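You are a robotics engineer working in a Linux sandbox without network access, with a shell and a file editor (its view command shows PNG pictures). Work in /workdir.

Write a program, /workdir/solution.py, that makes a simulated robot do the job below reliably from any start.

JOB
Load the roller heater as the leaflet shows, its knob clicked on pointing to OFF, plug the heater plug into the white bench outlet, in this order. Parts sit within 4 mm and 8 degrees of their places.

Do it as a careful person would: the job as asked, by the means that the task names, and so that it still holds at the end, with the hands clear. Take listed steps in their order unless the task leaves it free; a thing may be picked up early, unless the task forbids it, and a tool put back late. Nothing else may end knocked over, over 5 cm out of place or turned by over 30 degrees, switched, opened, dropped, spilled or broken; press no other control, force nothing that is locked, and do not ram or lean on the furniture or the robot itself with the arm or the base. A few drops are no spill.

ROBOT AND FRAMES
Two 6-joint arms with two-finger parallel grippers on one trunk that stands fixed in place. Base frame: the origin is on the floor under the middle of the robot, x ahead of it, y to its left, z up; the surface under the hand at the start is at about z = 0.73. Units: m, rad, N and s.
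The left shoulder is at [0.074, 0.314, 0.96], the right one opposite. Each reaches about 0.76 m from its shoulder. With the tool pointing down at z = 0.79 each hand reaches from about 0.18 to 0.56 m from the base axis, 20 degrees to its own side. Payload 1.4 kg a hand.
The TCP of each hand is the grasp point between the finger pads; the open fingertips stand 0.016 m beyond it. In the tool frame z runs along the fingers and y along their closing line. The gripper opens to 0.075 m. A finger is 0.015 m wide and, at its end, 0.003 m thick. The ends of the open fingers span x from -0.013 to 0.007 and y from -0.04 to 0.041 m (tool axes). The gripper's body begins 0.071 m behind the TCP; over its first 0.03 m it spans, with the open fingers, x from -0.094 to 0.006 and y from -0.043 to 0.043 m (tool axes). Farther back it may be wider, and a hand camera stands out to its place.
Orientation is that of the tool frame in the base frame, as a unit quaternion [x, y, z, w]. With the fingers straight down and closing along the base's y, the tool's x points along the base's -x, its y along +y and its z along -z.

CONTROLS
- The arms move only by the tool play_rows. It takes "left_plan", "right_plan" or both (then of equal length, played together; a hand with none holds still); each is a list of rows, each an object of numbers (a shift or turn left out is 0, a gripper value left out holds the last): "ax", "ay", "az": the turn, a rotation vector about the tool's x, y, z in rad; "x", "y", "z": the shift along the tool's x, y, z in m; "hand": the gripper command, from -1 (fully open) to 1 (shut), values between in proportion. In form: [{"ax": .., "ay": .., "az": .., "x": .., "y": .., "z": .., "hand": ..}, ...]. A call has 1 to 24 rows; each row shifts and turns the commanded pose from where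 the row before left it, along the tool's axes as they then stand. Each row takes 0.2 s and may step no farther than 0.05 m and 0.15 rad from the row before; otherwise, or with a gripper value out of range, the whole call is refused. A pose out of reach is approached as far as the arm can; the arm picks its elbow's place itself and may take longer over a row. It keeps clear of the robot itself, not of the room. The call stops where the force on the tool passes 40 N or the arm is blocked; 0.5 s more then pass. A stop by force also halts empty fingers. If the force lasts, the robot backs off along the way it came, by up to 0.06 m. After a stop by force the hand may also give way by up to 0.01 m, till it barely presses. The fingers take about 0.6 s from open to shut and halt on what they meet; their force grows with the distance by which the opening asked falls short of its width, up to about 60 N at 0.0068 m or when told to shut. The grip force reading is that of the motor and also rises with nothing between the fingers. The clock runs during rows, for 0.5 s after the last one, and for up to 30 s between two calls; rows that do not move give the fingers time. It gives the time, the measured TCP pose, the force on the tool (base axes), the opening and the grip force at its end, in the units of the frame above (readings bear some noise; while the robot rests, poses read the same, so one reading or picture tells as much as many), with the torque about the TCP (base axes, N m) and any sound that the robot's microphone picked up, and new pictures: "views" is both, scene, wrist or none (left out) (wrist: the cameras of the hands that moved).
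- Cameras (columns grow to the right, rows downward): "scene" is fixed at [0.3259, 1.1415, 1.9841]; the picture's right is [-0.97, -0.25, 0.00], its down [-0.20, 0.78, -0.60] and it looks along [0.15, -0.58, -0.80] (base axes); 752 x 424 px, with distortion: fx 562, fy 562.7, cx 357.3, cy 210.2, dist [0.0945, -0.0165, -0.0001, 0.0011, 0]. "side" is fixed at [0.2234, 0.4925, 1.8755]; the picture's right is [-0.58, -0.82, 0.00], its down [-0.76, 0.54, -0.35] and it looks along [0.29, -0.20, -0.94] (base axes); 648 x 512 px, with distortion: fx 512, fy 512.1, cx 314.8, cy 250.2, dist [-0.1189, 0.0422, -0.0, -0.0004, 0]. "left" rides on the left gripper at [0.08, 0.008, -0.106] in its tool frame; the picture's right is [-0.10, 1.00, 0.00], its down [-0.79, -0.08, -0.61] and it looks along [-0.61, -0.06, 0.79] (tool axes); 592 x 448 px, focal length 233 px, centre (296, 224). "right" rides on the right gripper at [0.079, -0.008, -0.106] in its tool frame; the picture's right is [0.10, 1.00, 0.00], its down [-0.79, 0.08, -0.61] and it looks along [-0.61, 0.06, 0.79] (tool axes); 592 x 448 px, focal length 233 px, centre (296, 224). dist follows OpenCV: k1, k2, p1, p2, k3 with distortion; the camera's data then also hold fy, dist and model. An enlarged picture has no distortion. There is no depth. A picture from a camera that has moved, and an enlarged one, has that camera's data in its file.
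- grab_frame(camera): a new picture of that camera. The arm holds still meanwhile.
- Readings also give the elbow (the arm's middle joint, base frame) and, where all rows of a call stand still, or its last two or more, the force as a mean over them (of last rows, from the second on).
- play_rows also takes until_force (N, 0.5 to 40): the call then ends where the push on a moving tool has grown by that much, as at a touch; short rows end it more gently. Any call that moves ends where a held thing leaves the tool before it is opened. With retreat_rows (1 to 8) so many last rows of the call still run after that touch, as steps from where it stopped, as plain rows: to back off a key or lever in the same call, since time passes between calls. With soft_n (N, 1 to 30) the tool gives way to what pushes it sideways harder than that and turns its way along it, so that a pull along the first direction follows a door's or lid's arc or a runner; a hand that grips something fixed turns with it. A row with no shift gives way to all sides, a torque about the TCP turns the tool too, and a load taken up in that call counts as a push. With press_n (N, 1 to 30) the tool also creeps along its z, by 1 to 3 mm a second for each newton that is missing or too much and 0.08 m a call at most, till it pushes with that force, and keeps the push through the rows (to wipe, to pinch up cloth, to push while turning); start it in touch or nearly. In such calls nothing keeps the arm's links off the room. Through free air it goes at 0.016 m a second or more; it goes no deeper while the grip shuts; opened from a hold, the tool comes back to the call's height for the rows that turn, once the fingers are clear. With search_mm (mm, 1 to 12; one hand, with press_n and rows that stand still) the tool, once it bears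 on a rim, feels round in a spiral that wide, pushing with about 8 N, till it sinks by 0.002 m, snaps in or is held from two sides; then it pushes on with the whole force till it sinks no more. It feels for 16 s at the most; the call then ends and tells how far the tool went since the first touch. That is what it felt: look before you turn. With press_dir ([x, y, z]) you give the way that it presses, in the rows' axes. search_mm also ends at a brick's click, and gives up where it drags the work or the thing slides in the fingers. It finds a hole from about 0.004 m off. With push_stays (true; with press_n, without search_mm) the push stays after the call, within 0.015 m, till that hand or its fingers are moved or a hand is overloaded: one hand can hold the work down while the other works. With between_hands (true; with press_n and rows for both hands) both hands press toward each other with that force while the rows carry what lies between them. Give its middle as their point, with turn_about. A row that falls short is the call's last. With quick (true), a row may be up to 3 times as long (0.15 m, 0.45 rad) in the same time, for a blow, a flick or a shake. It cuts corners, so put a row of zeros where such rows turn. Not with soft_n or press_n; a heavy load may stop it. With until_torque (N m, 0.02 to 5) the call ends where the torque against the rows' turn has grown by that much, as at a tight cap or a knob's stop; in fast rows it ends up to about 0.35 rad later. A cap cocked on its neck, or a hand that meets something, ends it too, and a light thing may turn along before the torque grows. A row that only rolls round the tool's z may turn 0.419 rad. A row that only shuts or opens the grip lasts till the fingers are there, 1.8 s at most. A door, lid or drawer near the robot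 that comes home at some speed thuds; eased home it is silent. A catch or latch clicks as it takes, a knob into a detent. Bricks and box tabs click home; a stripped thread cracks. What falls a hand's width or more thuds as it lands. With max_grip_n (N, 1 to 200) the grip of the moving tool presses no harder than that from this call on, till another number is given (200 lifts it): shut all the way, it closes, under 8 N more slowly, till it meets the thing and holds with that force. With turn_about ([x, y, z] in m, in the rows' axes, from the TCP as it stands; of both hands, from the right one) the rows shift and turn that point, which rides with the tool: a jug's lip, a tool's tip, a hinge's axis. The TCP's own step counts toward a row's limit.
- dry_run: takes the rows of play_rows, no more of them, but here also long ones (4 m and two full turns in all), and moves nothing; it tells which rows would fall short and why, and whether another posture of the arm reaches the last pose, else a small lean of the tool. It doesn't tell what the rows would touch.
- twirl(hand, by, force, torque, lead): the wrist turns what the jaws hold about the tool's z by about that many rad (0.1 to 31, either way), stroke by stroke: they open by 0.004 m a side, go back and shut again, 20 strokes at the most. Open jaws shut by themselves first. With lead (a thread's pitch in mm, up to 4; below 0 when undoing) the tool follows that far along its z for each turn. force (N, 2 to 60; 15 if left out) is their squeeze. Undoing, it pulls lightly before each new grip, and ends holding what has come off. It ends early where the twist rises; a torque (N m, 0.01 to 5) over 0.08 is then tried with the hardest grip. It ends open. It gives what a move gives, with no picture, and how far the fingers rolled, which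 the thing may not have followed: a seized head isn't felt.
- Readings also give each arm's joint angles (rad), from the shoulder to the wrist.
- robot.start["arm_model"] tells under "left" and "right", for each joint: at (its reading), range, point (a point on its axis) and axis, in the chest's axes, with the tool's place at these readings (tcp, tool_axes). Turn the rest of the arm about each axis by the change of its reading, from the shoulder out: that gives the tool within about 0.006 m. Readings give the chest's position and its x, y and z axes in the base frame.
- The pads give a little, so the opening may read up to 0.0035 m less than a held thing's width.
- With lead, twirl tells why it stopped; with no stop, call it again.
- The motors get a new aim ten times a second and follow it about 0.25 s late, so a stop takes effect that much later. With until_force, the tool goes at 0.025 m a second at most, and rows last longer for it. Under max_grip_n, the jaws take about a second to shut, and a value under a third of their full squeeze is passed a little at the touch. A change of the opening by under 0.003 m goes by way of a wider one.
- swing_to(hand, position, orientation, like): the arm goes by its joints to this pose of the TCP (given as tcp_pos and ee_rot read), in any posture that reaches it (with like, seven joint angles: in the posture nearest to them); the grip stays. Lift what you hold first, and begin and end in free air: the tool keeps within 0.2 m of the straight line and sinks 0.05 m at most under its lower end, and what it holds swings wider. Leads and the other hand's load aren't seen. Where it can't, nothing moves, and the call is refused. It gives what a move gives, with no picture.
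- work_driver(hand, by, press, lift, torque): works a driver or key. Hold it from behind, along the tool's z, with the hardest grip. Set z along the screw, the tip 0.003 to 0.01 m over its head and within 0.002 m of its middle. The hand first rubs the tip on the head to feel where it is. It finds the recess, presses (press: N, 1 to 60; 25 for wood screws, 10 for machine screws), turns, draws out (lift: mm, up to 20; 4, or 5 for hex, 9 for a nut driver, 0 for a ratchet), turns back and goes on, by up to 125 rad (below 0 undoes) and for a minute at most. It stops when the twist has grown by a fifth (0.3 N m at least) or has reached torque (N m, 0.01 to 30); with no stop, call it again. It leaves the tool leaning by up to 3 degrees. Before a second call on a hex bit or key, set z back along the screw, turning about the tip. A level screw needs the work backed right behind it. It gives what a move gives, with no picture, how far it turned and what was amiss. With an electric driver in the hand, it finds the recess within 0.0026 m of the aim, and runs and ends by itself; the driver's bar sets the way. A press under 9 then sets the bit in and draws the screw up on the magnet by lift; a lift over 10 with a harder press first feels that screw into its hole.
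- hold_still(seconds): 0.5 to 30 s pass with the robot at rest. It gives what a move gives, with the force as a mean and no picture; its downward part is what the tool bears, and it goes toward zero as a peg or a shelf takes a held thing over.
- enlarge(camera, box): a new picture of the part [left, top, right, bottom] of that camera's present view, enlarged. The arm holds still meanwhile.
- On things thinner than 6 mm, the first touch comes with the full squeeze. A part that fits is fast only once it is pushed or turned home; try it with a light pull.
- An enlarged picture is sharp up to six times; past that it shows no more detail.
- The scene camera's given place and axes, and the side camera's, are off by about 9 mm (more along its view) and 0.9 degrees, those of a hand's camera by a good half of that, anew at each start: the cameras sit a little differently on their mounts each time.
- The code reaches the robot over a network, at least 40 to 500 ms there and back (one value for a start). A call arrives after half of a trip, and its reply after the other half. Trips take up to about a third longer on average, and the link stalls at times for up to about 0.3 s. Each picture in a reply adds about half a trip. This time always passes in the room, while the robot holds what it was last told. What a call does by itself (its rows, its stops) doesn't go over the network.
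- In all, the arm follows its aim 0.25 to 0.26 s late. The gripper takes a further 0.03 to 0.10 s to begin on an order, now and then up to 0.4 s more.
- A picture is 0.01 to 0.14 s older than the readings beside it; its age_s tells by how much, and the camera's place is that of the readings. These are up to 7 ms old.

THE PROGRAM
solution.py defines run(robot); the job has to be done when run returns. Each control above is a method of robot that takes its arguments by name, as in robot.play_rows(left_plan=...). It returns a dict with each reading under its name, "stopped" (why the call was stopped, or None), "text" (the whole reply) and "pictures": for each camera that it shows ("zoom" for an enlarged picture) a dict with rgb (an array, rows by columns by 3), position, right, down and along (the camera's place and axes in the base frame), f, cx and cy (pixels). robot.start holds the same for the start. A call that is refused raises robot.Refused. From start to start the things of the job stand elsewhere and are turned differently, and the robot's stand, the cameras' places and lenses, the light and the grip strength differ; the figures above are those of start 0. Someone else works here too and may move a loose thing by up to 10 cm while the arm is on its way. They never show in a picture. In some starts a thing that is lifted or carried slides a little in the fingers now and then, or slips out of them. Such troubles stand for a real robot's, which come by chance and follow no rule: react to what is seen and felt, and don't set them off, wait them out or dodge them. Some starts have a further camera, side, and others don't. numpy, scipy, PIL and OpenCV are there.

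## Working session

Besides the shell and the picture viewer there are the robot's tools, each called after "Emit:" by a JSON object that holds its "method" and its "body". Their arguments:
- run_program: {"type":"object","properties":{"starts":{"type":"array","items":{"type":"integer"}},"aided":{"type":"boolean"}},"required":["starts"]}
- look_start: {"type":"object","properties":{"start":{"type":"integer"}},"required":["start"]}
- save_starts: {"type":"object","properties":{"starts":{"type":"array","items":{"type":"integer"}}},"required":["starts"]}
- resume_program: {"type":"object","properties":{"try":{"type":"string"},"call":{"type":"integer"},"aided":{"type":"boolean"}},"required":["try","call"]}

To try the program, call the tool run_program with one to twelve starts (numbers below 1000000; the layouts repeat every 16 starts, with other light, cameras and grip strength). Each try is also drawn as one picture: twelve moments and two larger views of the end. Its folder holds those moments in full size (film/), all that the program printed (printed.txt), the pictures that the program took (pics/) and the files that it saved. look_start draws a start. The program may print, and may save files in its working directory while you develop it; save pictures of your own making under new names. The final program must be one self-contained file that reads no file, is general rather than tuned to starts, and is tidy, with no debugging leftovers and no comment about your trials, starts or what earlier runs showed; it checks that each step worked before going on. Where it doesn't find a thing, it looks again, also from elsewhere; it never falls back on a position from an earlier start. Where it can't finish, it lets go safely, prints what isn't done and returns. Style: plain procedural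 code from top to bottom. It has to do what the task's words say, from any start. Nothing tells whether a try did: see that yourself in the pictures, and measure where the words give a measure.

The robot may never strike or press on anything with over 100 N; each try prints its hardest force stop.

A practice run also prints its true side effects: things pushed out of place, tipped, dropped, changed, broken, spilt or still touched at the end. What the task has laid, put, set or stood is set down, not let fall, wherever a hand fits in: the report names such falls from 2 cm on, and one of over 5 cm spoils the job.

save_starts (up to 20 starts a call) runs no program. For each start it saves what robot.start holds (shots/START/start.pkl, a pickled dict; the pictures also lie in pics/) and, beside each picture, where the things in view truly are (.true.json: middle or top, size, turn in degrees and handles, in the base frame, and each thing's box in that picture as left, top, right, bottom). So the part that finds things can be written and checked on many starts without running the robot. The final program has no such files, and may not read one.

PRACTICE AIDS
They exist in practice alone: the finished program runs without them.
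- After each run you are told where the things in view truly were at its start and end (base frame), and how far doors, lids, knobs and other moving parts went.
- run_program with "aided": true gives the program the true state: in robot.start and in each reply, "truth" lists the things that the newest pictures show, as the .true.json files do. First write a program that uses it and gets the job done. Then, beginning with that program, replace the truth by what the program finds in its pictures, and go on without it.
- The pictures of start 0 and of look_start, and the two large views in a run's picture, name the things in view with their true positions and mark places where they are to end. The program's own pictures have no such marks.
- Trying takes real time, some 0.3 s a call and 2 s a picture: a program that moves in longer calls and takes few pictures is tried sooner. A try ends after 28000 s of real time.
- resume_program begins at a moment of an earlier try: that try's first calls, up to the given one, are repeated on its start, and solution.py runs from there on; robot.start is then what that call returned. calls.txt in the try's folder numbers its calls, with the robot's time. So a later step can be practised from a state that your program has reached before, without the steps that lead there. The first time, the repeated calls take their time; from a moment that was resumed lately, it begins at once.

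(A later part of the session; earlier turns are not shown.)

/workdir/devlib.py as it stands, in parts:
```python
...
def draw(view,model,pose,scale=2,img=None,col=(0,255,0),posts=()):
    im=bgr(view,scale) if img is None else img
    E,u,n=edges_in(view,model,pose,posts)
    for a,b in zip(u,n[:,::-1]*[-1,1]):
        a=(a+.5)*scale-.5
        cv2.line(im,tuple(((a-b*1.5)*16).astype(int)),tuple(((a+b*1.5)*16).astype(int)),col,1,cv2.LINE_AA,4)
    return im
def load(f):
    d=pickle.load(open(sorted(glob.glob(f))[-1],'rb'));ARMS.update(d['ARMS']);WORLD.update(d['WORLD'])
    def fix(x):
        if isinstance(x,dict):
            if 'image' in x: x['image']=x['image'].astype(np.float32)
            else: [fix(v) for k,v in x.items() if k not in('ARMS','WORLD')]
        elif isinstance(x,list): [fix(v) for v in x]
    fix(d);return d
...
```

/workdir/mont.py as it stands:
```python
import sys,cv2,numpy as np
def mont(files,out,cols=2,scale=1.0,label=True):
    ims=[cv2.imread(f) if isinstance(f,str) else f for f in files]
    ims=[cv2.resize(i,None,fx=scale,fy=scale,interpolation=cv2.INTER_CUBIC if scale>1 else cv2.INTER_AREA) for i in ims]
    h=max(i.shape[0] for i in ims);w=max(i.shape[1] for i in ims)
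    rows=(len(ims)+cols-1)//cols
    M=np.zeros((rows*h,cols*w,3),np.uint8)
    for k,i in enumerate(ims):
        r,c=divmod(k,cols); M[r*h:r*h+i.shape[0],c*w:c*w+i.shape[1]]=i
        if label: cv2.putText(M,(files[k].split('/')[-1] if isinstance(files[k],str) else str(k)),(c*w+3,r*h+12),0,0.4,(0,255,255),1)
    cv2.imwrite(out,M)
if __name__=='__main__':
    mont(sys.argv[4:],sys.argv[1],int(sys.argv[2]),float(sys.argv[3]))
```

```bash
cd /workdir; python summ.py 030 | cut -c1-200
```

```text
== runs/030_start245 ['972.7', '#559', 'c136'] {'hover': (18, 0.47), 'load': (17, 0.59), 'heater': (34, 0.61), 'sits': (18, 0.36)} relays 2 feel 1
   141.4 #85 : search ['cover'] left (0.38, 0.08) 25
   281.6 #155 large: lower -0.001 [-0.65 0.25 6.56 -5.03 -9.9 -0.49] [ 0. 0.1 -0.1]
   684.4 #387 knob: text: heard: snap
   684.4 #387 knob: pushed 7 [-0.35 -0.06 -1.83 -0.69 -1.45 1.54] [-2.7 0.5 6.4]
   749.6 #425 cover: load 0.5909 [ 5.2 -3.83 -1.25 3.08 -21.75 1.98] 69.8
   759.6 #431 cover: lower -0.001 [ 3.27 -1.95 6.16 -3.42 -23.44 -4.96] [0.6 0.5 1.4]
   764.5 #436 cover: sits 0.3605 [ -1.62 -4.89 -0.04 -7.22 10.22 -18.68]
   768.5 #439 cover: sits 0.4158 [-0.32 -0.7 -1.66 -0.95 -1.69 -2.91]
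   772.7 #442 cover: sits 0.4257 [ 5.31 -0.47 1.91 -4. -0.59 -29.39]
   776.0 #445 cover: hover 0.4719 [6.04 1.67 6.22]
   776.0 #445 cover: search ['cover'] left [0.55 0.31] 0
== runs/030_start247 ['993.9', '#534', 'c105'] {'hover': (18, 0.75), 'load': (19, 0.6), 'heater': (33, 0.45), 'sits': (16, 0.7), 'over': (2, 0.67), 'outlet': (1, 0.89), 'plugged': (1, 0.74)} relays 2 
   151.1 #85 : search ['small'] left (0.38, 0.08) 25
   750.0 #407 small: load 0.8485 [ 1.58 -0.46 -4.42 7.46 12.62 -9.09] 22.0
   791.4 #432 knob: text: heard: snap
   791.4 #432 knob: pushed 7 [ 0.01 0.52 -0.63 -3.88 2.4 -0.86] [ 1.3 -2. 6. ]
   833.0 #457 pot: relay -3.9672 left (array([0.4 , 0.29, 0.73]), array([-0., 0., 1.]))
   833.0 #457 cover: approach left cover [658.55 626.98 730. ] -3.3397 55.845
   854.3 #467 cover: relay -3.9896 left (array([0.4 , 0.29, 0.73]), array([-0., 0., 1.]))
   854.3 #467 cover: approach left cover [658.41 628.48 730. ] -3.3621 55.7079
   878.1 #480 cover: heater 0.4545 [ 0.13 0.04 0.05 0.53 -0.08 -0.37]
   970.3 #524 plug: pushed 6 [ 0.39 0.62 7.3 2.77 -1.14 -7.02] [-1. 0.5 4. ]
   978.7 #526 plug: pushed 16 [ 1.09 -0.39 -0.75 -6.67 -12.62 -10.17] [-1.2 1.3 1.4]
   984.7 #531 plug: plugged 0.7442 0.1666
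== runs/030_start248 ['1081.7', '#500', 'c102'] {'hover': (19, 0.65), 'load': (20, 0.58), 'heater': (36, 0.65), 'sits': (19, 0.47), 'over': (2, 0.79), 'outlet': (1, 0.86), 'plugged': (1, 0.69)} relays
   459.3 #213 medium: load 0.5814 [ 0.36 -0.38 -3.14 2.1 -4.39 -1.37] 27.8
   799.3 #373 knob: text: heard: snap
   799.3 #373 knob: pushed 7 [ 0.3 1.27 -1.61 -1.61 -6.4 4.12] [ 1.6 -2.4 6.2]
   894.3 #421 cover: sits 0.4651 [ 0.12 -0.01 0.21 -4.26 8.59 -11.16]
   899.6 #424 cover: sits 0.5922 [ 6.31 -1.76 3.39 -6.97 -6.43 -17.03]
   905.0 #427 cover: sits 0.5644 [ 6.37 0.15 2.19 5.84 5.7 16.36]
   1030.8 #484 plug: pushed 6 [-0.27 0.27 7.34 3.18 -3.16 -7.48] [-3.2 0.2 4.2]
   1039.0 #486 plug: pushed 16 [ 1.03 0.26 3.48 -1.33 -18.43 -9.04] [-0.4 0.7 2.8]
   1047.2 #488 plug: pushed 18 [ -0.21 -1.41 2.59 -1.66 -25.05 -8.42] [-1.6 1.6 1.8]
   1056.1 #490 plug: pushed 22 [ -0.26 -1.59 0.14 2.63 -31.63 -8.49] [-1.8 1.4 1.2]
   1065.6 #492 plug: pushed 26 [ -0.65 -1.4 -0.83 -0.74 -39.88 -9.81] [-2.4 1.6 0.7]
   1072.2 #497 plug: plugged 0.686 0.1427
== runs/030_start251 ['891.6', '#482', 'c97'] {'hover': (19, 0.71), 'load': (20, 0.64), 'heater': (32, 0.62), 'sits': (16, 0.68), 'over': (2, 0.7), 'outlet': (1, 0.84), 'plugged': (1, 0.73)} relays 2 
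   669.5 #371 knob: text: heard: snap
   669.5 #371 knob: pushed 7 [-0.54 -0.56 -1.01 -4.57 -6.91 -5.86] [ 2.8 -0.7 8.1]
   854.7 #468 plug: pushed 6 [-0.78 -0.53 6.72 5.03 -8.9 -1.45] [-1.4 0.5 3.6]
   862.5 #470 plug: pushed 16 [ 0.12 -1.32 5.09 2.81 -31.1 4.12] [-0.4 2. 1.7]
   869.1 #472 plug: pushed 18 [ 0.43 -1.43 4.48 7.57 -31.18 3.8 ] [-1. -0.3 1.7]
   877.1 #474 plug: pushed 22 [ 0.65 -1.78 -0.82 5.9 -35.34 3.79] [0.3 1.9 1.6]
   882.6 #479 plug: plugged 0.7326 0.1498
== runs/030_start252 ['1026.7', '#497', 'c100'] {'hover': (20, 0.11), 'load': (20, 0.43), 'heater': (32, 0.64), 'sits': (16, 0.7), 'over': (2, 0.51), 'outlet': (1, 0.82), 'plugged': (1, 0.64)} relays 
   212.7 #101 large: lower 0.0335 [ 0.16 -0.17 39.66 -2.58 -2.84 0.63] [ 0.1 -0.2 -0.2]
   228.0 #110 large: hover 0.1129 [16.7 12.56 8.03]
   228.0 #110 large: search ['large'] left [0.48 0.06] 0
   759.6 #379 knob: text: heard: snap
   759.6 #379 knob: pushed 7 [-0.19 -0.17 -1.78 6. 0.64 -1.53] [ 0.9 -0.5 5.4]
   838.5 #418 cover: load 0.4333 [ 4.93 -0.47 1.61 2.56 2.74 -5.41] 15.3
   978.1 #481 plug: pushed 6 [ 0.2 0.5 9.43 5.64 -3.8 -1.03] [-1.6 -0.6 2.6]
   986.6 #483 plug: pushed 16 [ 1.52 0.24 2.5 9.92 -18.77 7.09] [-2.6 1.9 1.7]
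   994.4 #485 plug: pushed 18 [ 0.18 -2.03 2.35 8.58 -25.81 2.99] [-1.9 1.3 2.6]
   1002.7 #487 plug: pushed 22 [ 0.2 -1.81 0.05 11.25 -33.84 4.94] [-1.3 1.4 1.4]
   1012.1 #489 plug: pushed 26 [ -0.25 -2.13 -1.41 5.92 -41.24 3.95] [-2.2 2.8 0.7]
   1018.1 #494 plug: plugged 0.6395 0.1567
== runs/030_start254 ['554.8', '#262', 'c64'] {'hover': (10, 0.13), 'load': (8, 0.58), 'heater': (15, 0.65), 'sits': (7, 0.63)} relays 11 feel 0
   166.6 #85 : search ['medium'] left (0.38, 0.08) 25
   191.6 #89 : relay -8.0156 left (array([0.41, 0.32, 0.73]), array([ 0.15, -0.03, 0.99]))
   191.6 #89 medium: approach left medium [778.63 135.04 730. ] -8.0156 70.9834
   228.4 #101 medium: grip 0.0 29.6 [ 0.14 -0.76 0.76 6.05 -3.08 -2.96]
   231.9 #103 medium: relay -8.3668 left (array([0.4 , 0.3 , 0.73]), array([-0., -0., 1.]))
   231.9 #103 medium: approach left medium [780.33 134.68 730. ] -8.3668 65.0491
   241.8 #106 medium: hover 0.1333 [-3.29 -5.24 8.72]
   241.8 #106 medium: search ['medium'] left [0.78 0.13] 0
   332.4 #151 large: lower 0.0335 [-0.36 -0.05 40.55 -1.97 -5.55 0.35] [ 1.8 -0.2 0. ]
   487.2 #229 medium: load 0.5778 [-0.41 0.15 0.29 2.62 6.7 -1.81] 29.1
   547.9 #261 medium: relay -inf None None
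   547.9 #261 medium: approach left medium [786.01 138.52 744.8 ] -inf 180.0
   547.9 #261 medium: relay -inf None None
   547.9 #261 medium: approach left medium [786.01 138.52 744.8 ] -inf 180.0
   547.9 #261 medium: relay -inf None None
   547.9 #261 medium: approach left medium [786.01 138.52 744.8 ] -inf 180.0
   547.9 #261 medium: relay -inf None None
   547.9 #261 medium: approach left medium [786.01 138.52 744.8 ] -inf 180.0
   547.9 #261 medium: relay -inf None None
   547.9 #261 medium: approach left medium [786.01 138.52 744.8 ] -inf 180.0
   547.9 #261 medium: relay -inf None None
   547.9 #261 medium: approach left medium [786.01 138.52 744.8 ] -inf 180.0
   547.9 #261 medium: relay -inf None None
   547.9 #261 medium: approach left medium [786.01 138.52 744.8 ] -inf 180.0
   547.9 #261 medium: relay -inf None None
   547.9 #261 medium: approach left medium [786.01 138.52 744.8 ] -inf 180.0
   547.9 #261 medium: relay -inf None None
   547.9 #261 medium: approach left medium [786.01 138.52 744.8 ] -inf 180.0
```

```bash
cd /workdir; grep -n "" runs/030_start254/log.txt | sed -n '/ #89 /,/ #107 /p' | cut -c1-190 | head -40; echo; sed -n '/ #418 /,$p' runs/030_start245/log.txt | cut -c1-170 | head -40; echo;  sed -n '/ #405 /,/ #445 /p' runs/030_start248/log.txt | cut -c1-170 | head -40
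```

```text
16: 191.6 #89 c29 behind medium [0.78 0.14 0.73] -8.9267
17: 191.6 #89 c32 relay -8.0156 left (array([0.41, 0.32, 0.73]), array([ 0.15, -0.03,  0.99]))
18: 191.6 #89 c33 approach left medium [778.63 135.04 730.  ] -8.0156 70.9834
19: 207.6 #93 c34 hover 0.7097 [ 1.69  0.77 -0.41]
20: 207.6 #93 c35 approach left medium [780.31 135.81 730.  ] -8.1549 65.3154
21: 216.0 #96 c35 hover 0.9355 [ 0.02 -1.12 -0.82]
22: 221.2 #98 c36 settle left 0 [-0.79 -2.21 -1.74  5.84 -0.35 -3.32]
23: 223.2 #99 c36 settle left 1 [-1.86 -0.09 -5.72  4.35  6.19  1.69]
24: 225.1 #100 c36 settle left 2 [-0.15  0.07 -1.26 -3.8   4.46  1.79]
25: 228.4 #101 c36 grip 0.0 29.6 [ 0.14 -0.76  0.76  6.05 -3.08 -2.96]
26: 231.9 #103 c36 behind small [ 0.59 -0.3   0.73] -0.0322
27: 231.9 #103 c37 behind medium [0.78 0.13 0.73] -8.811
28: 231.9 #103 c39 relay -8.3668 left (array([0.4 , 0.3 , 0.73]), array([-0., -0.,  1.]))
29: 231.9 #103 c40 approach left medium [780.33 134.68 730.  ] -8.3668 65.0491
30: 241.8 #106 c40 hover 0.1333 [-3.29 -5.24  8.72]
31: 241.8 #106 c41 behind small [ 0.59 -0.3   0.73] -0.0322
32: 241.8 #106 c41 behind small [ 0.59 -0.3   0.73] -0.0322
33: 241.8 #106 c41 search ['medium'] left [0.78 0.13] 0
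34: 250.8 #109 c43 load_part large -0.9067
35: 250.8 #109 c44 approach left large [443.84 250.74 730.  ] -0.9067 37.9909
36: 259.0 #112 c44 hover 0.9516 [ 0.16  0.08 -0.8 ]
37: 263.7 #114 c45 settle left 0 [-1.63 -0.36 -2.44 -0.02  4.04  0.66]
38: 265.5 #115 c45 grip 37.1 37.4 [ 1.11  0.42  1.95 -1.31 -3.97  2.45]
39: 265.5 #115 c45 tool_for -0.6624
40: 271.2 #118 c45 load 0.6809 [ -0.67  -0.17  -0.1    1.77 -15.25  -1.32] 37.1
41: 271.2 #118 c45 heater 0.6881 [-0.44  0.17  0.1   2.92  0.73 -0.59]
42: 273.4 #119 c45 settle left 0 [ 1.24 -1.97  0.39  3.6  -7.23  0.44]
43: 275.3 #120 c45 settle left 1 [-1.32 -0.12 -3.29  3.6  -0.96  2.25]
44: 277.2 #121 c45 settle left 2 [ 1.48  0.02  5.94 -3.7  -4.48 -2.13]
45: 279.2 #122 c45 settle left 3 [-0.49  0.78 -2.74 -3.24 -0.17 -2.13]
46: 280.8 #123 c45 lower 0.0335 [-0.01 -0.59 38.27  3.04 -1.75  1.39] [-0.5 -0.2 -0.3]
47: 283.1 #124 c45 lower -0.001 [-0.25 -0.52  3.45  3.47  2.44  1.92] [ 0.1 -0.2  0.5]
48: 289.2 #129 c45 heater 0.6842 [ 0.01  0.08  0.1   1.84 -0.27  0.09]
49: 289.2 #129 c45 sits 0.7903 [-0.02  0.08  0.03  4.77  2.69  0.09]
50: 289.2 #129 c46 load_part large -1.5336
51: 289.2 #129 c47 approach left large [398.94  66.76 730.  ] -1.5336 37.965
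52: 296.5 #132 c48 hover 1.0 [ 0.09 -0.25 -1.03]
53: 301.3 #134 c48 settle left 0 [-2.07 -0.87 -2.59  3.8   2.39 -3.62]
54: 303.2 #135 c48 settle left 1 [ 0.56  0.21  0.01 -1.38 -4.45 -0.3 ]
55: 305.2 #136 c48 grip 35.7 37.4 [ 0.36 -1.    0.19 -1.6   0.74 -0.65]

 737.4 #418 c109 settle left 1 [ 1.62  1.31  4.78  7.49 -8.6   1.08]
 739.0 #419 c109 settle left 2 [-0.64 -0.46  0.43  1.44  0.3   0.18]
 740.3 #420 c109 settle left 0 [-1.44 -0.78 -3.14 -1.13  4.05 -0.  ]
 741.9 #421 c109 settle left 1 [-0.34 -0.86  1.04  0.41  2.76 -0.3 ]
 743.3 #422 c109 grip 69.8 69.6 [ 0.46  0.79 -2.17  1.11 -6.09  0.08]
 743.3 #422 c109 tool_for -0.0469
 749.6 #425 c110 load 0.5909 [  5.2   -3.83  -1.25   3.08 -21.75   1.98] 69.8
 749.6 #425 c110 heater 0.8571 [-0.41 -0.88  0.76  0.07 -0.14 -0.61]
 750.9 #426 c110 settle left 0 [ 3.32 -1.54  4.17  0.84 -7.15  1.65]
 752.5 #427 c110 settle left 1 [-2.05 -0.8  -3.51  0.22 -1.    3.4 ]
 754.1 #428 c110 settle left 2 [-0.03  1.14  1.32 -0.9  -5.31  5.32]
 755.6 #429 c110 settle left 3 [-0.75  1.14  1.71  1.51  3.45  0.28]
 757.0 #430 c110 lower 0.054 [ 0.38 -1.01 55.69  0.23 -9.87  1.18] [ 3.7  0.  -1.5]
 759.6 #431 c110 lower -0.001 [  3.27  -1.95   6.16  -3.42 -23.44  -4.96] [0.6 0.5 1.4]
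 764.5 #436 c110 heater 0.7 [-1.03 -0.97 -0.18 -0.19  0.41 -0.26]
 764.5 #436 c110 sits 0.3605 [ -1.62  -4.89  -0.04  -7.22  10.22 -18.68]
 768.5 #439 c110 heater 0.7969 [-0.46  0.49 -0.62 -0.79  0.01 -0.55]
 768.5 #439 c110 sits 0.4158 [-0.32 -0.7  -1.66 -0.95 -1.69 -2.91]
 772.7 #442 c110 heater 0.7945 [-0.45 -0.57  0.17 -0.4   0.65 -1.8 ]
 772.7 #442 c110 sits 0.4257 [  5.31  -0.47   1.91  -4.    -0.59 -29.39]
 772.7 #442 c111 load_part cover -1.2869
 772.7 #442 c111 approach left cover [552.12 308.83 766.15] -1.2869 36.0
 776.0 #445 c111 hover 0.4719 [6.04 1.67 6.22]
 776.0 #445 c111 search ['cover'] left [0.55 0.31] 0
 780.1 #448 c112 search ['cover'] left [0.55 0.31] 40
 784.4 #451 c113 search ['cover'] left [0.55 0.31] -40
 790.4 #454 c113 search ['cover'] left (0.38, 0.08) 25
 795.5 #457 c114 search ['cover'] left (0.79, 0.08) 25
 800.5 #460 c115 search ['cover'] left (0.8, 0.33) 25
 804.9 #463 c116 search ['cover'] left (0.34, 0.33) 25
 810.5 #466 c116 search ['cover'] left (0.46, 0.45) 25
 814.3 #469 c117 search ['cover'] left (0.46, 0.66) 25
 818.5 #472 c117 search ['cover'] left (0.68, 0.7) 25
 822.4 #475 c118 search ['cover'] right (0.42, -0.22) 25
 831.7 #479 c118 search ['cover'] right (0.7, -0.22) 25
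 836.0 #482 c119 search ['cover'] right (0.66, -0.02) 25
 840.0 #485 c120 search ['cover'] right (0.33, 0.02) 25
 845.3 #488 c121 search ['cover'] left (0.38, 0.08) -25
 857.2 #492 c121 search ['cover'] left (0.79, 0.08) -25
 862.6 #495 c122 search ['cover'] left (0.8, 0.33) -25

 865.2 #405 c97 settle left 0 [ -1.    -0.82  -6.46 -10.33   9.97  -2.85]
 867.0 #406 c97 settle left 1 [ 0.34  0.68 -0.4  -4.14  1.18 -2.9 ]
 868.5 #407 c97 grip 70.1 69.6 [-0.25 -0.88  0.19  6.06  0.73  3.57]
 868.5 #407 c97 tool_for -0.0536
 875.4 #410 c97 load 0.7164 [ 1.45 -2.41  0.81 15.26  9.35 16.41] 70.1
 875.4 #410 c97 heater 0.8846 [-1.39 -1.05  0.33  0.25 -0.13 -1.04]
 877.8 #411 c97 settle left 0 [ 1.35 -3.86  4.17  1.99 -7.46  5.72]
 879.7 #412 c97 settle left 1 [ 0.16 -1.03 -0.25 -1.16  3.14 -1.91]
 881.6 #413 c97 settle left 2 [ 1.77 -0.15  1.97 -1.81 -3.84 -2.02]
 883.5 #414 c97 settle left 3 [-1.51 -0.41 -5.26 -2.67  9.39 -2.57]
 885.3 #415 c97 lower 0.054 [ 1.69 -0.31 59.39  1.03 -7.51  1.86] [ 1.1  0.9 -2.1]
 888.2 #416 c97 lower -0.001 [  2.52  -0.27   4.76   0.72 -12.32   1.65] [-0.2  0.1 -1. ]
 894.3 #421 c97 heater 0.6667 [-1.84 -0.58 -0.07  0.31 -0.28 -1.09]
 894.3 #421 c97 sits 0.4651 [  0.12  -0.01   0.21  -4.26   8.59 -11.16]
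 899.6 #424 c98 heater 0.8772 [-0.95  0.38 -0.42  0.66  0.78 -1.19]
 899.6 #424 c98 sits 0.5922 [  6.31  -1.76   3.39  -6.97  -6.43 -17.03]
 905.0 #427 c98 heater 0.8125 [-0.98 -0.8  -0.21 -0.36  0.43 -1.17]
 905.0 #427 c98 sits 0.5644 [ 6.37  0.15  2.19  5.84  5.7  16.36]
 905.0 #427 c98 load_part cover -1.3124
 905.0 #427 c98 approach left cover [593.39 312.98 769.1 ] -1.3124 35.5991
 909.6 #430 c99 hover 0.6517 [-0.6  -0.07 -0.33]
 912.4 #431 c99 settle left 0 [-0.59 -4.54 -3.06  0.72 17.16  1.8 ]
 914.3 #432 c99 settle left 1 [-0.32 -0.91 -2.5   2.52  1.82  4.66]
 916.0 #433 c99 settle left 0 [-0.05 -0.58 -2.41  2.47  1.96  4.66]
 917.5 #434 c99 grip 69.8 69.6 [ 0.26  0.88  2.1  -1.13 -2.03 -2.2 ]
 917.5 #434 c99 tool_for -0.0545
 921.7 #437 c99 load 0.7164 [ 2.96 -0.48  0.03 21.85 37.07 22.05] 69.8
 921.7 #437 c99 heater 0.8824 [-1.25 -0.63  0.23  0.6  -0.51 -1.96]
 924.2 #438 c99 settle left 0 [ 1.96 -0.96  6.59  3.51 -8.27  9.53]
 926.2 #439 c99 settle left 1 [-0.85 -2.18 -1.33  1.08  4.22 -2.52]
 928.1 #440 c99 settle left 2 [ 0.55 -1.88  2.2   0.56 -1.98 -3.08]
 930.1 #441 c99 settle left 3 [ 0.28  0.19 -1.93 -0.71  2.37 -5.49]
 931.8 #442 c99 lower 0.054 [ 0.28 -0.54 59.06  2.85 -8.82  4.16] [-3.2 -0.3 -3.1]
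 934.7 #443 c99 lower -0.001 [ 0.51 -0.89  4.79  3.07 -7.25  4.12] [-1.2  0.7 -1.9]
 940.6 #448 c99 heater 0.8214 [-1.45 -0.53 -0.52  0.29  0.1  -0.63]
 940.6 #448 c99 sits 0.9205 [-0.39 -0.32 -1.49  0.57  7.   -3.86]
 940.6 #448 c99 approach right plug [548.77 -92.51 743.8 ] -0.3607 45.0002
 953.1 #452 c100 hover 0.9 [-0.86 -1.45 -1.51]
 958.4 #454 c100 settle right 0 [ 0.92  1.33 -1.94  0.89 -4.68 -5.93]
 960.3 #455 c100 grip 25.3 25.6 [-0.55 -1.22  1.27  2.6   1.43  1.18]
```

View /workdir/runs/030_start245/film.png

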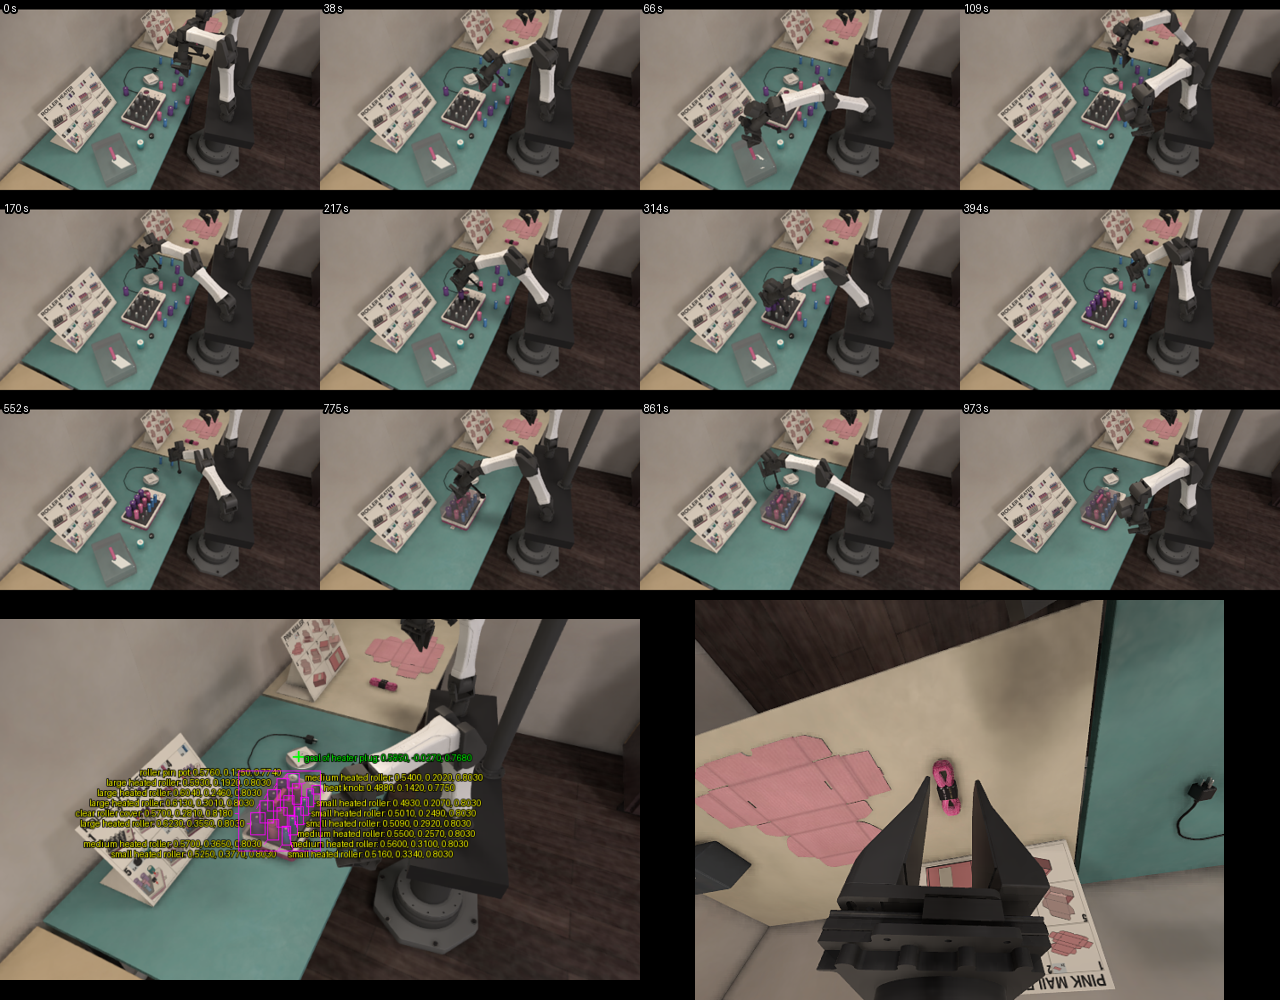

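```bash
cd /workdir; cat src/30_vision.py | sed -n '1,260p'
```

```text
# ---------------------------------------------------------------- pictures

def project(view, points):
    """Pixel positions of points; those behind the camera land far outside the picture."""
    local = (np.asarray(points) - view["pose"][:3, 3]) @ view["pose"][:3, :3]
    pixels = local[..., :2] / np.maximum(local[..., 2:], 1e-3) * view["f"] + view["centre"]
    return np.where(local[..., 2:] > 1e-3, np.clip(pixels, -5000, 5000), -5000)


def ray(view, pixel):
    return unit(view["pose"][:3, :3] @ np.r_[(np.asarray(pixel) - view["centre"]) / view["f"], 1])


def sample(image, pixels, outside=None):
    flat = np.asarray(pixels, np.float32).reshape(-1, 2)
    grid = np.concatenate([flat, np.zeros((-len(flat) % 1024, 2), np.float32)]).reshape(-1, 1024, 2)
    border = cv2.BORDER_REPLICATE if outside is None else cv2.BORDER_CONSTANT
    values = cv2.remap(image, grid, None, cv2.INTER_LINEAR, borderMode=border, borderValue=(outside or 0,) * 3)
    return values.reshape((-1,) + image.shape[2:])[:len(flat)].reshape(np.shape(pixels)[:-1] + image.shape[2:])


def in_sight(view, points):
    """Which points lie in the picture and not behind the hand."""
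    return sample(view["mask"], project(view, points), outside=255) == 0


def mask_off(view, points):
    """Mark the picture as hidden behind the convex body with these corners."""
    cv2.fillConvexPoly(view["mask"], cv2.convexHull(project(view, points).astype(np.int32)), 255)


def mask_hand(view, tool, gap):
    for sign in (-1, 1):
        for part in (FINGER[:2], FINGER[1:]):
            mask_off(view, carried(tool, [(x, sign * (gap / 2 + y), z + 0.0015) for z, back, thick in part
                                          for x in (back, 0.0075) for y in (-0.0015, thick + 0.0015)]))
    wide = max(gap / 2 + 0.03, 0.048)
    mask_off(view, carried(tool, np.transpose(combinations((-0.094, 0.008), (-wide, wide), (-0.055, -0.1)))))


def view_from(hand, picture, read, gap):
    """A hand camera's picture with the camera's true pose, and the hand masked off."""
    tool = true_pose(hand, read)
    view = {"hand": hand, "read": read, "tool": tool, "f": picture["f"],
            "centre": np.array([picture["cx"], picture["cy"]]) - 0.5,
            "pose": tool @ camera_mount(hand, ARMS[hand]["errors"]),
            "image": cv2.GaussianBlur(picture["rgb"].astype(np.float32), (0, 0), 0.7),
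            "mask": np.pad(np.zeros(np.array(picture["rgb"].shape[:2]) - 6, np.uint8), 3, constant_values=255)}
    mask_hand(view, tool, gap)
    return view


def camera_mount(hand, errors):
    return ARMS[hand]["mount"] @ pose_at(errors[12:15], errors[15:18])


def given_pose(picture):
    axes = Rotation.from_matrix(np.transpose([picture["right"], picture["down"], picture["along"]]))
    return pose_at(picture["position"], axes.as_rotvec())


def look(robot, hand, around=None, radius=0.06):
    """A new picture of the hand's camera with the arm at rest, enlarged on a place if one is given."""
    arm = ARMS[hand]
    take_readings(robot.hold_still(seconds=0.6))
    whole, box = np.array(arm["picture size"]), None
    if around is not None:
        local = carried(inverse(tool_of(hand) @ camera_mount(hand, arm["errors"])), around)
        depth = max(local[2], 0.03)
        zoom = min(whole[1] / (2 * arm["f"] * radius / depth), 6)
        size = np.round(whole / zoom)
        corner = np.round(np.clip(local[:2] / depth * arm["f"] + (whole - size) / 2, 0, whole - size))
        box = [int(v) for v in (*corner, *(corner + size))] if zoom > 1.15 else None
    for _ in range(3):
        reply = robot.enlarge(camera=hand, box=box) if box else robot.grab_frame(camera=hand)
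        picture = reply["pictures"]["zoom" if box else hand]
        crept = np.linalg.norm(picture["position"] - (arm["raw"] @ arm["mount"])[:3, 3])
        if crept < 0.003:
            break
        note("crept", crept)  #DBG
        take_readings(robot.hold_still(seconds=0.5))
    return view_from(hand, picture, arm["read"], arm["gap"])


def recalibrated(view):
    """An earlier picture with the camera's pose by the present calibration."""
    tool = true_pose(view["hand"], view["read"])
    return dict(view, tool=tool, pose=tool @ camera_mount(view["hand"], ARMS[view["hand"]]["errors"]))


def level_grid(low, high, z, cell):
    """Points of a level plane, in rows along x and columns along y."""
    xs, ys = np.arange(low[0], high[0], cell), np.arange(low[1], high[1], cell)
    return np.stack(np.broadcast_arrays(xs[:, None], ys[None, :], z), -1)


def laid_flat(view, grid):
    """The picture's colours at the points of a grid, and where the grid is in sight."""
    pixels = project(view, grid)
    return sample(view["image"], pixels), sample(view["mask"], pixels, outside=255) == 0


def disc(radius, cell, hole=-1.0):
    """A filter that averages over a disc or a ring."""
    span = np.arange(-int(radius / cell) - 1, int(radius / cell) + 2) * cell
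    distance = np.hypot(span[:, None], span[None, :])
    weights = np.clip((radius - distance) / cell + 0.5, 0, 1) * np.clip((distance - hole) / cell + 0.5, 0, 1)
    return (weights / weights.sum()).astype(np.float32)


def averaged(image, kernel):
    return cv2.filter2D(image.astype(np.float32), -1, kernel, borderType=cv2.BORDER_CONSTANT)


def peaks(score, least, apart):
    """Cells of the highest scores, at least so many cells apart, best first."""
    score = np.array(score, np.float32)
    found = []
    while score.max() > least and len(found) < 30:
        cell = np.unravel_index(score.argmax(), score.shape)
        found.append(cell)
        cv2.circle(score, (int(cell[1]), int(cell[0])), int(apart), -1e9, -1)
    return found


# ---------------------------------------------------------------- fitting a model's edges to pictures
# A model is a function of the eye's place that gives the edges seen from there, one row for each sample:
# point, direction along the edge, outward direction, and +1 if it is brighter outside, -1 if darker, else 0.

def edges(points, along, outward, contrast=0):
    points = np.atleast_2d(points)
    return np.hstack([points, np.broadcast_to(along, points.shape), np.broadcast_to(outward, points.shape),
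                      np.full((len(points), 1), contrast)])


def line(start, end, outward, count, contrast=0):
    start, end = np.array(start, float), np.array(end, float)
    points = start + (end - start) * ((np.arange(count) + 0.5) / count)[:, None]
    return edges(points, unit(end - start), np.array(outward, float), contrast)


def ring(centre, radius, count, contrast=0):
    angles = (np.arange(count) + 0.5) * 2 * np.pi / count
    outward = np.stack([np.cos(angles), np.sin(angles), 0 * angles], 1)
    return edges(centre + radius * outward, outward[:, [1, 0, 2]] * [-1, 1, 0], outward, contrast)


def rectangle(x0, x1, y0, y1, z, corner, counts, contrast=0):
    return np.vstack([line([x, y0 + corner, z], [x, y1 - corner, z], [sign, 0, 0], counts[0], contrast)
                      for x, sign in ((x0, -1), (x1, 1))] +
                     [line([x0 + corner, y, z], [x1 - corner, y, z], [0, sign, 0], counts[1], contrast)
                      for y, sign in ((y0, -1), (y1, 1))])


def flanks(x, y, radius, z0, z1, eye, count, contrast=0):
    """The two outlines of an upright cylinder."""
    toward = np.arctan2(eye[1] - y, eye[0] - x)
    spread = np.arccos(min(radius / max(np.hypot(eye[0] - x, eye[1] - y), 1e-6), 1))
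    sides = [np.array([np.cos(angle), np.sin(angle), 0]) for angle in (toward - spread, toward + spread)]
    return np.vstack([line(radius * side + [x, y, z0], radius * side + [x, y, z1], side, count, contrast)
                      for side in sides])


def box_outline(centre, half, rounding, eye, count, contrast=0):
    """The outline of a box with rounded edges."""
    inner, rows = np.array(half) - rounding, [np.zeros((0, 10))]
    for along, a, b in ((0, 1, 2), (1, 2, 0), (2, 0, 1)):
        for signs in ((-1, -1), (-1, 1), (1, -1), (1, 1)):
            middle = np.array(centre, float)
            middle[[a, b]] += inner[[a, b]] * signs
            sight = eye - middle
            spread = np.arccos(min(rounding / max(np.hypot(sight[a], sight[b]), 1e-6), 1))
            for angle in np.arctan2(sight[b], sight[a]) + np.array([-spread, spread]):
                if np.cos(angle) * signs[0] > 0 and np.sin(angle) * signs[1] > 0:
                    outward, end = np.cos(angle) * AXES[a] + np.sin(angle) * AXES[b], inner[along] * AXES[along]
                    start = middle + rounding * outward
                    rows.append(line(start - end, start + end, outward, count[along], contrast))
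    return np.vstack(rows)


def facing(rows, eye):
    return ((eye - rows[:, :3]) * rows[:, 6:9]).sum(1) > 0


def behind_posts(points, eye, posts):
    """Which points are hidden by upright cylinders (x, y, radius, foot, top) that they are no part of."""
    if len(posts) == 0:
        return np.zeros(len(points), bool)
    x, y, radius, foot, top = np.asarray(posts, float).T
    dx, dy, dz = (eye - points).T[:, :, None]
    px, py, pz = points[:, 0, None] - x, points[:, 1, None] - y, points[:, 2, None]
    a, b, squared = dx * dx + dy * dy + 1e-12, px * dx + py * dy, px * px + py * py
    root = np.sqrt(np.maximum(b * b - a * (squared - (radius + 0.0005) ** 2), 0))
    dz = np.where(np.abs(dz) < 1e-6, 1e-6, dz)
    at_foot, at_top = (foot - pz) / dz, (top + 0.0005 - pz) / dz
    enters = np.maximum(np.maximum((-b - root) / a, np.minimum(at_foot, at_top)), 0)
    leaves = np.minimum(np.minimum((-b + root) / a, np.maximum(at_foot, at_top)), 1)
    own = (squared < (radius + 0.0015) ** 2) & (pz > foot - 0.001) & (pz < top + 0.001)
    own &= (squared > (radius - 0.0015) ** 2) | (pz > top - 0.001)
    return ((leaves > enters) & ~own).any(1)


def edges_in(view, model, pose, posts=()):
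    """A model's visible edges: their rows, pixels and outward normals in the picture."""
    eye = view["pose"][:3, 3]
    rows = model(carried(inverse(pose), eye))
    points = carried(pose, rows[:, :3])
    seen = in_sight(view, points) & ~behind_posts(points, eye, posts)
    rows, points = rows[seen], points[seen]
    pixels = project(view, points)
    along, outward = (project(view, points + 1e-4 * rows[:, k:k + 3] @ pose[:3, :3].T) - pixels for k in (3, 6))
    normals = unit(along[:, ::-1] * [-1, 1])
    return rows, pixels, normals * np.where((outward * normals).sum(1) < 0, -1, 1)[:, None]


def nearest_edges(view, pixels, normals, contrast, reach):
    """Along each normal: how many pixels away the best edge within reach lies, and its strength."""
    steps = np.arange(-int(2 * reach) - 3, int(2 * reach) + 4) / 2
    across = pixels[:, None] + normals[:, None] * steps[None, :, None]
    along = normals[:, None, ::-1] * [-1, 1]
    colours = sum(sample(view["image"], across + k * along) for k in (-1.2, 0, 1.2)) / 3
    slope, steps = (colours[:, 3:] - colours[:, :-3]) / 1.5, (steps[3:] + steps[:-3]) / 2
    strength = np.where(contrast[:, None] * slope.sum(2) < 0, 0, np.linalg.norm(slope, axis=2) / 3 ** 0.5)
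    peak = (strength[:, 1:-1] >= strength[:, 2:]) & (strength[:, 1:-1] > strength[:, :-2])
    nearness = np.exp(-0.5 * (steps[1:-1] / (0.7 * reach)) ** 2)
    best = (np.sqrt(np.minimum(strength[:, 1:-1], 40)) * peak * nearness).argmax(1) + 1
    row = np.arange(len(pixels))
    before, top, after = (strength[row, best + k] for k in (-1, 0, 1))
    fraction = np.clip(0.5 * (before - after) / np.minimum(before - 2 * top + after, -1e-6), -1, 1)
    return steps[best] + fraction / 2, top * peak[row, best - 1]


def fit_edges(views, model, pose, spread, reaches=(8, 5, 3, 2, 1.5), posts=(), axes=AXES, faint=2.0):
    """Move a model, by about spread at most along and about the axes, till its edges lie on those in the pictures.

    Gives the pose, the share of the visible edges that were met, and the information matrix of the pose.
    """
    weight = np.kron(np.eye(2), axes) / np.asarray(spread, float)
    start, prior = pose, weight @ weight.T
    for reach in reaches:
        matches = []
        for view in views:
            rows, pixels, normals = edges_in(view, model, pose, posts)
            if len(rows) >= 6:
                away, strength = nearest_edges(view, pixels, normals, rows[:, 9], reach)
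                matches.append((view, rows[:, :3], pixels + normals * away[:, None], normals,
                                np.clip((strength - faint) / (3 * faint), 0, 1)))
        if not matches:
            return start, 0.0, prior
        trust = np.concatenate([match[4] for match in matches])
        for sharpness in (2.5, 3.0, 3.5, 4.0):
            slopes, misses = [], []
            for view, local, targets, normals, _ in matches:
                points = carried(pose, local)
                pixels = project(view, points)
                camera = view["pose"][:3, :3]
                depth = (points - view["pose"][:3, 3]) @ camera[:, 2]
                slope = np.c_[normals * view["f"], -((pixels - view["centre"]) * normals).sum(1)] @ camera.T
                slope /= depth[:, None]
                slopes.append(np.hstack([slope, np.cross(points - pose[:3, 3], slope)]))
```

```bash
cd /workdir; cat > t49.py <<'E'
exec(open('devlib.py').read())
ims=[]
for f in sys.argv[1:]:
    d=load('runs/'+f+'*')
    v=d['view'];im=draw(v,cover_edges,d['pose'],1.3 if v['image'].shape[1]==592 and v['image'].shape[0]==448 else 1)
    ims.append(cv2.resize(im,(770,582))[::-1,::-1])
while len(ims)%2: ims.append(ims[0]*0)
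cv2.imwrite('tmp/a.png',np.vstack([np.hstack(ims[i:i+2]) for i in range(0,len(ims),2)]))
E
ls runs/030_start245 | grep -E "d04[0-4]" | tr '\n' ' '; python t49.py 030_start245/d041?_hover 030_start245/d0425_load 030_start245/d0439_sits 030_start245/d0445_hover
```

```text
d0403_load.pkl d0413_sits.pkl d0413_state.pkl d0416_hover.pkl d0425_load.pkl d0436_sits.pkl d0439_sits.pkl d0442_sits.pkl d0445_hover.pkl d0448_search.pkl 
```

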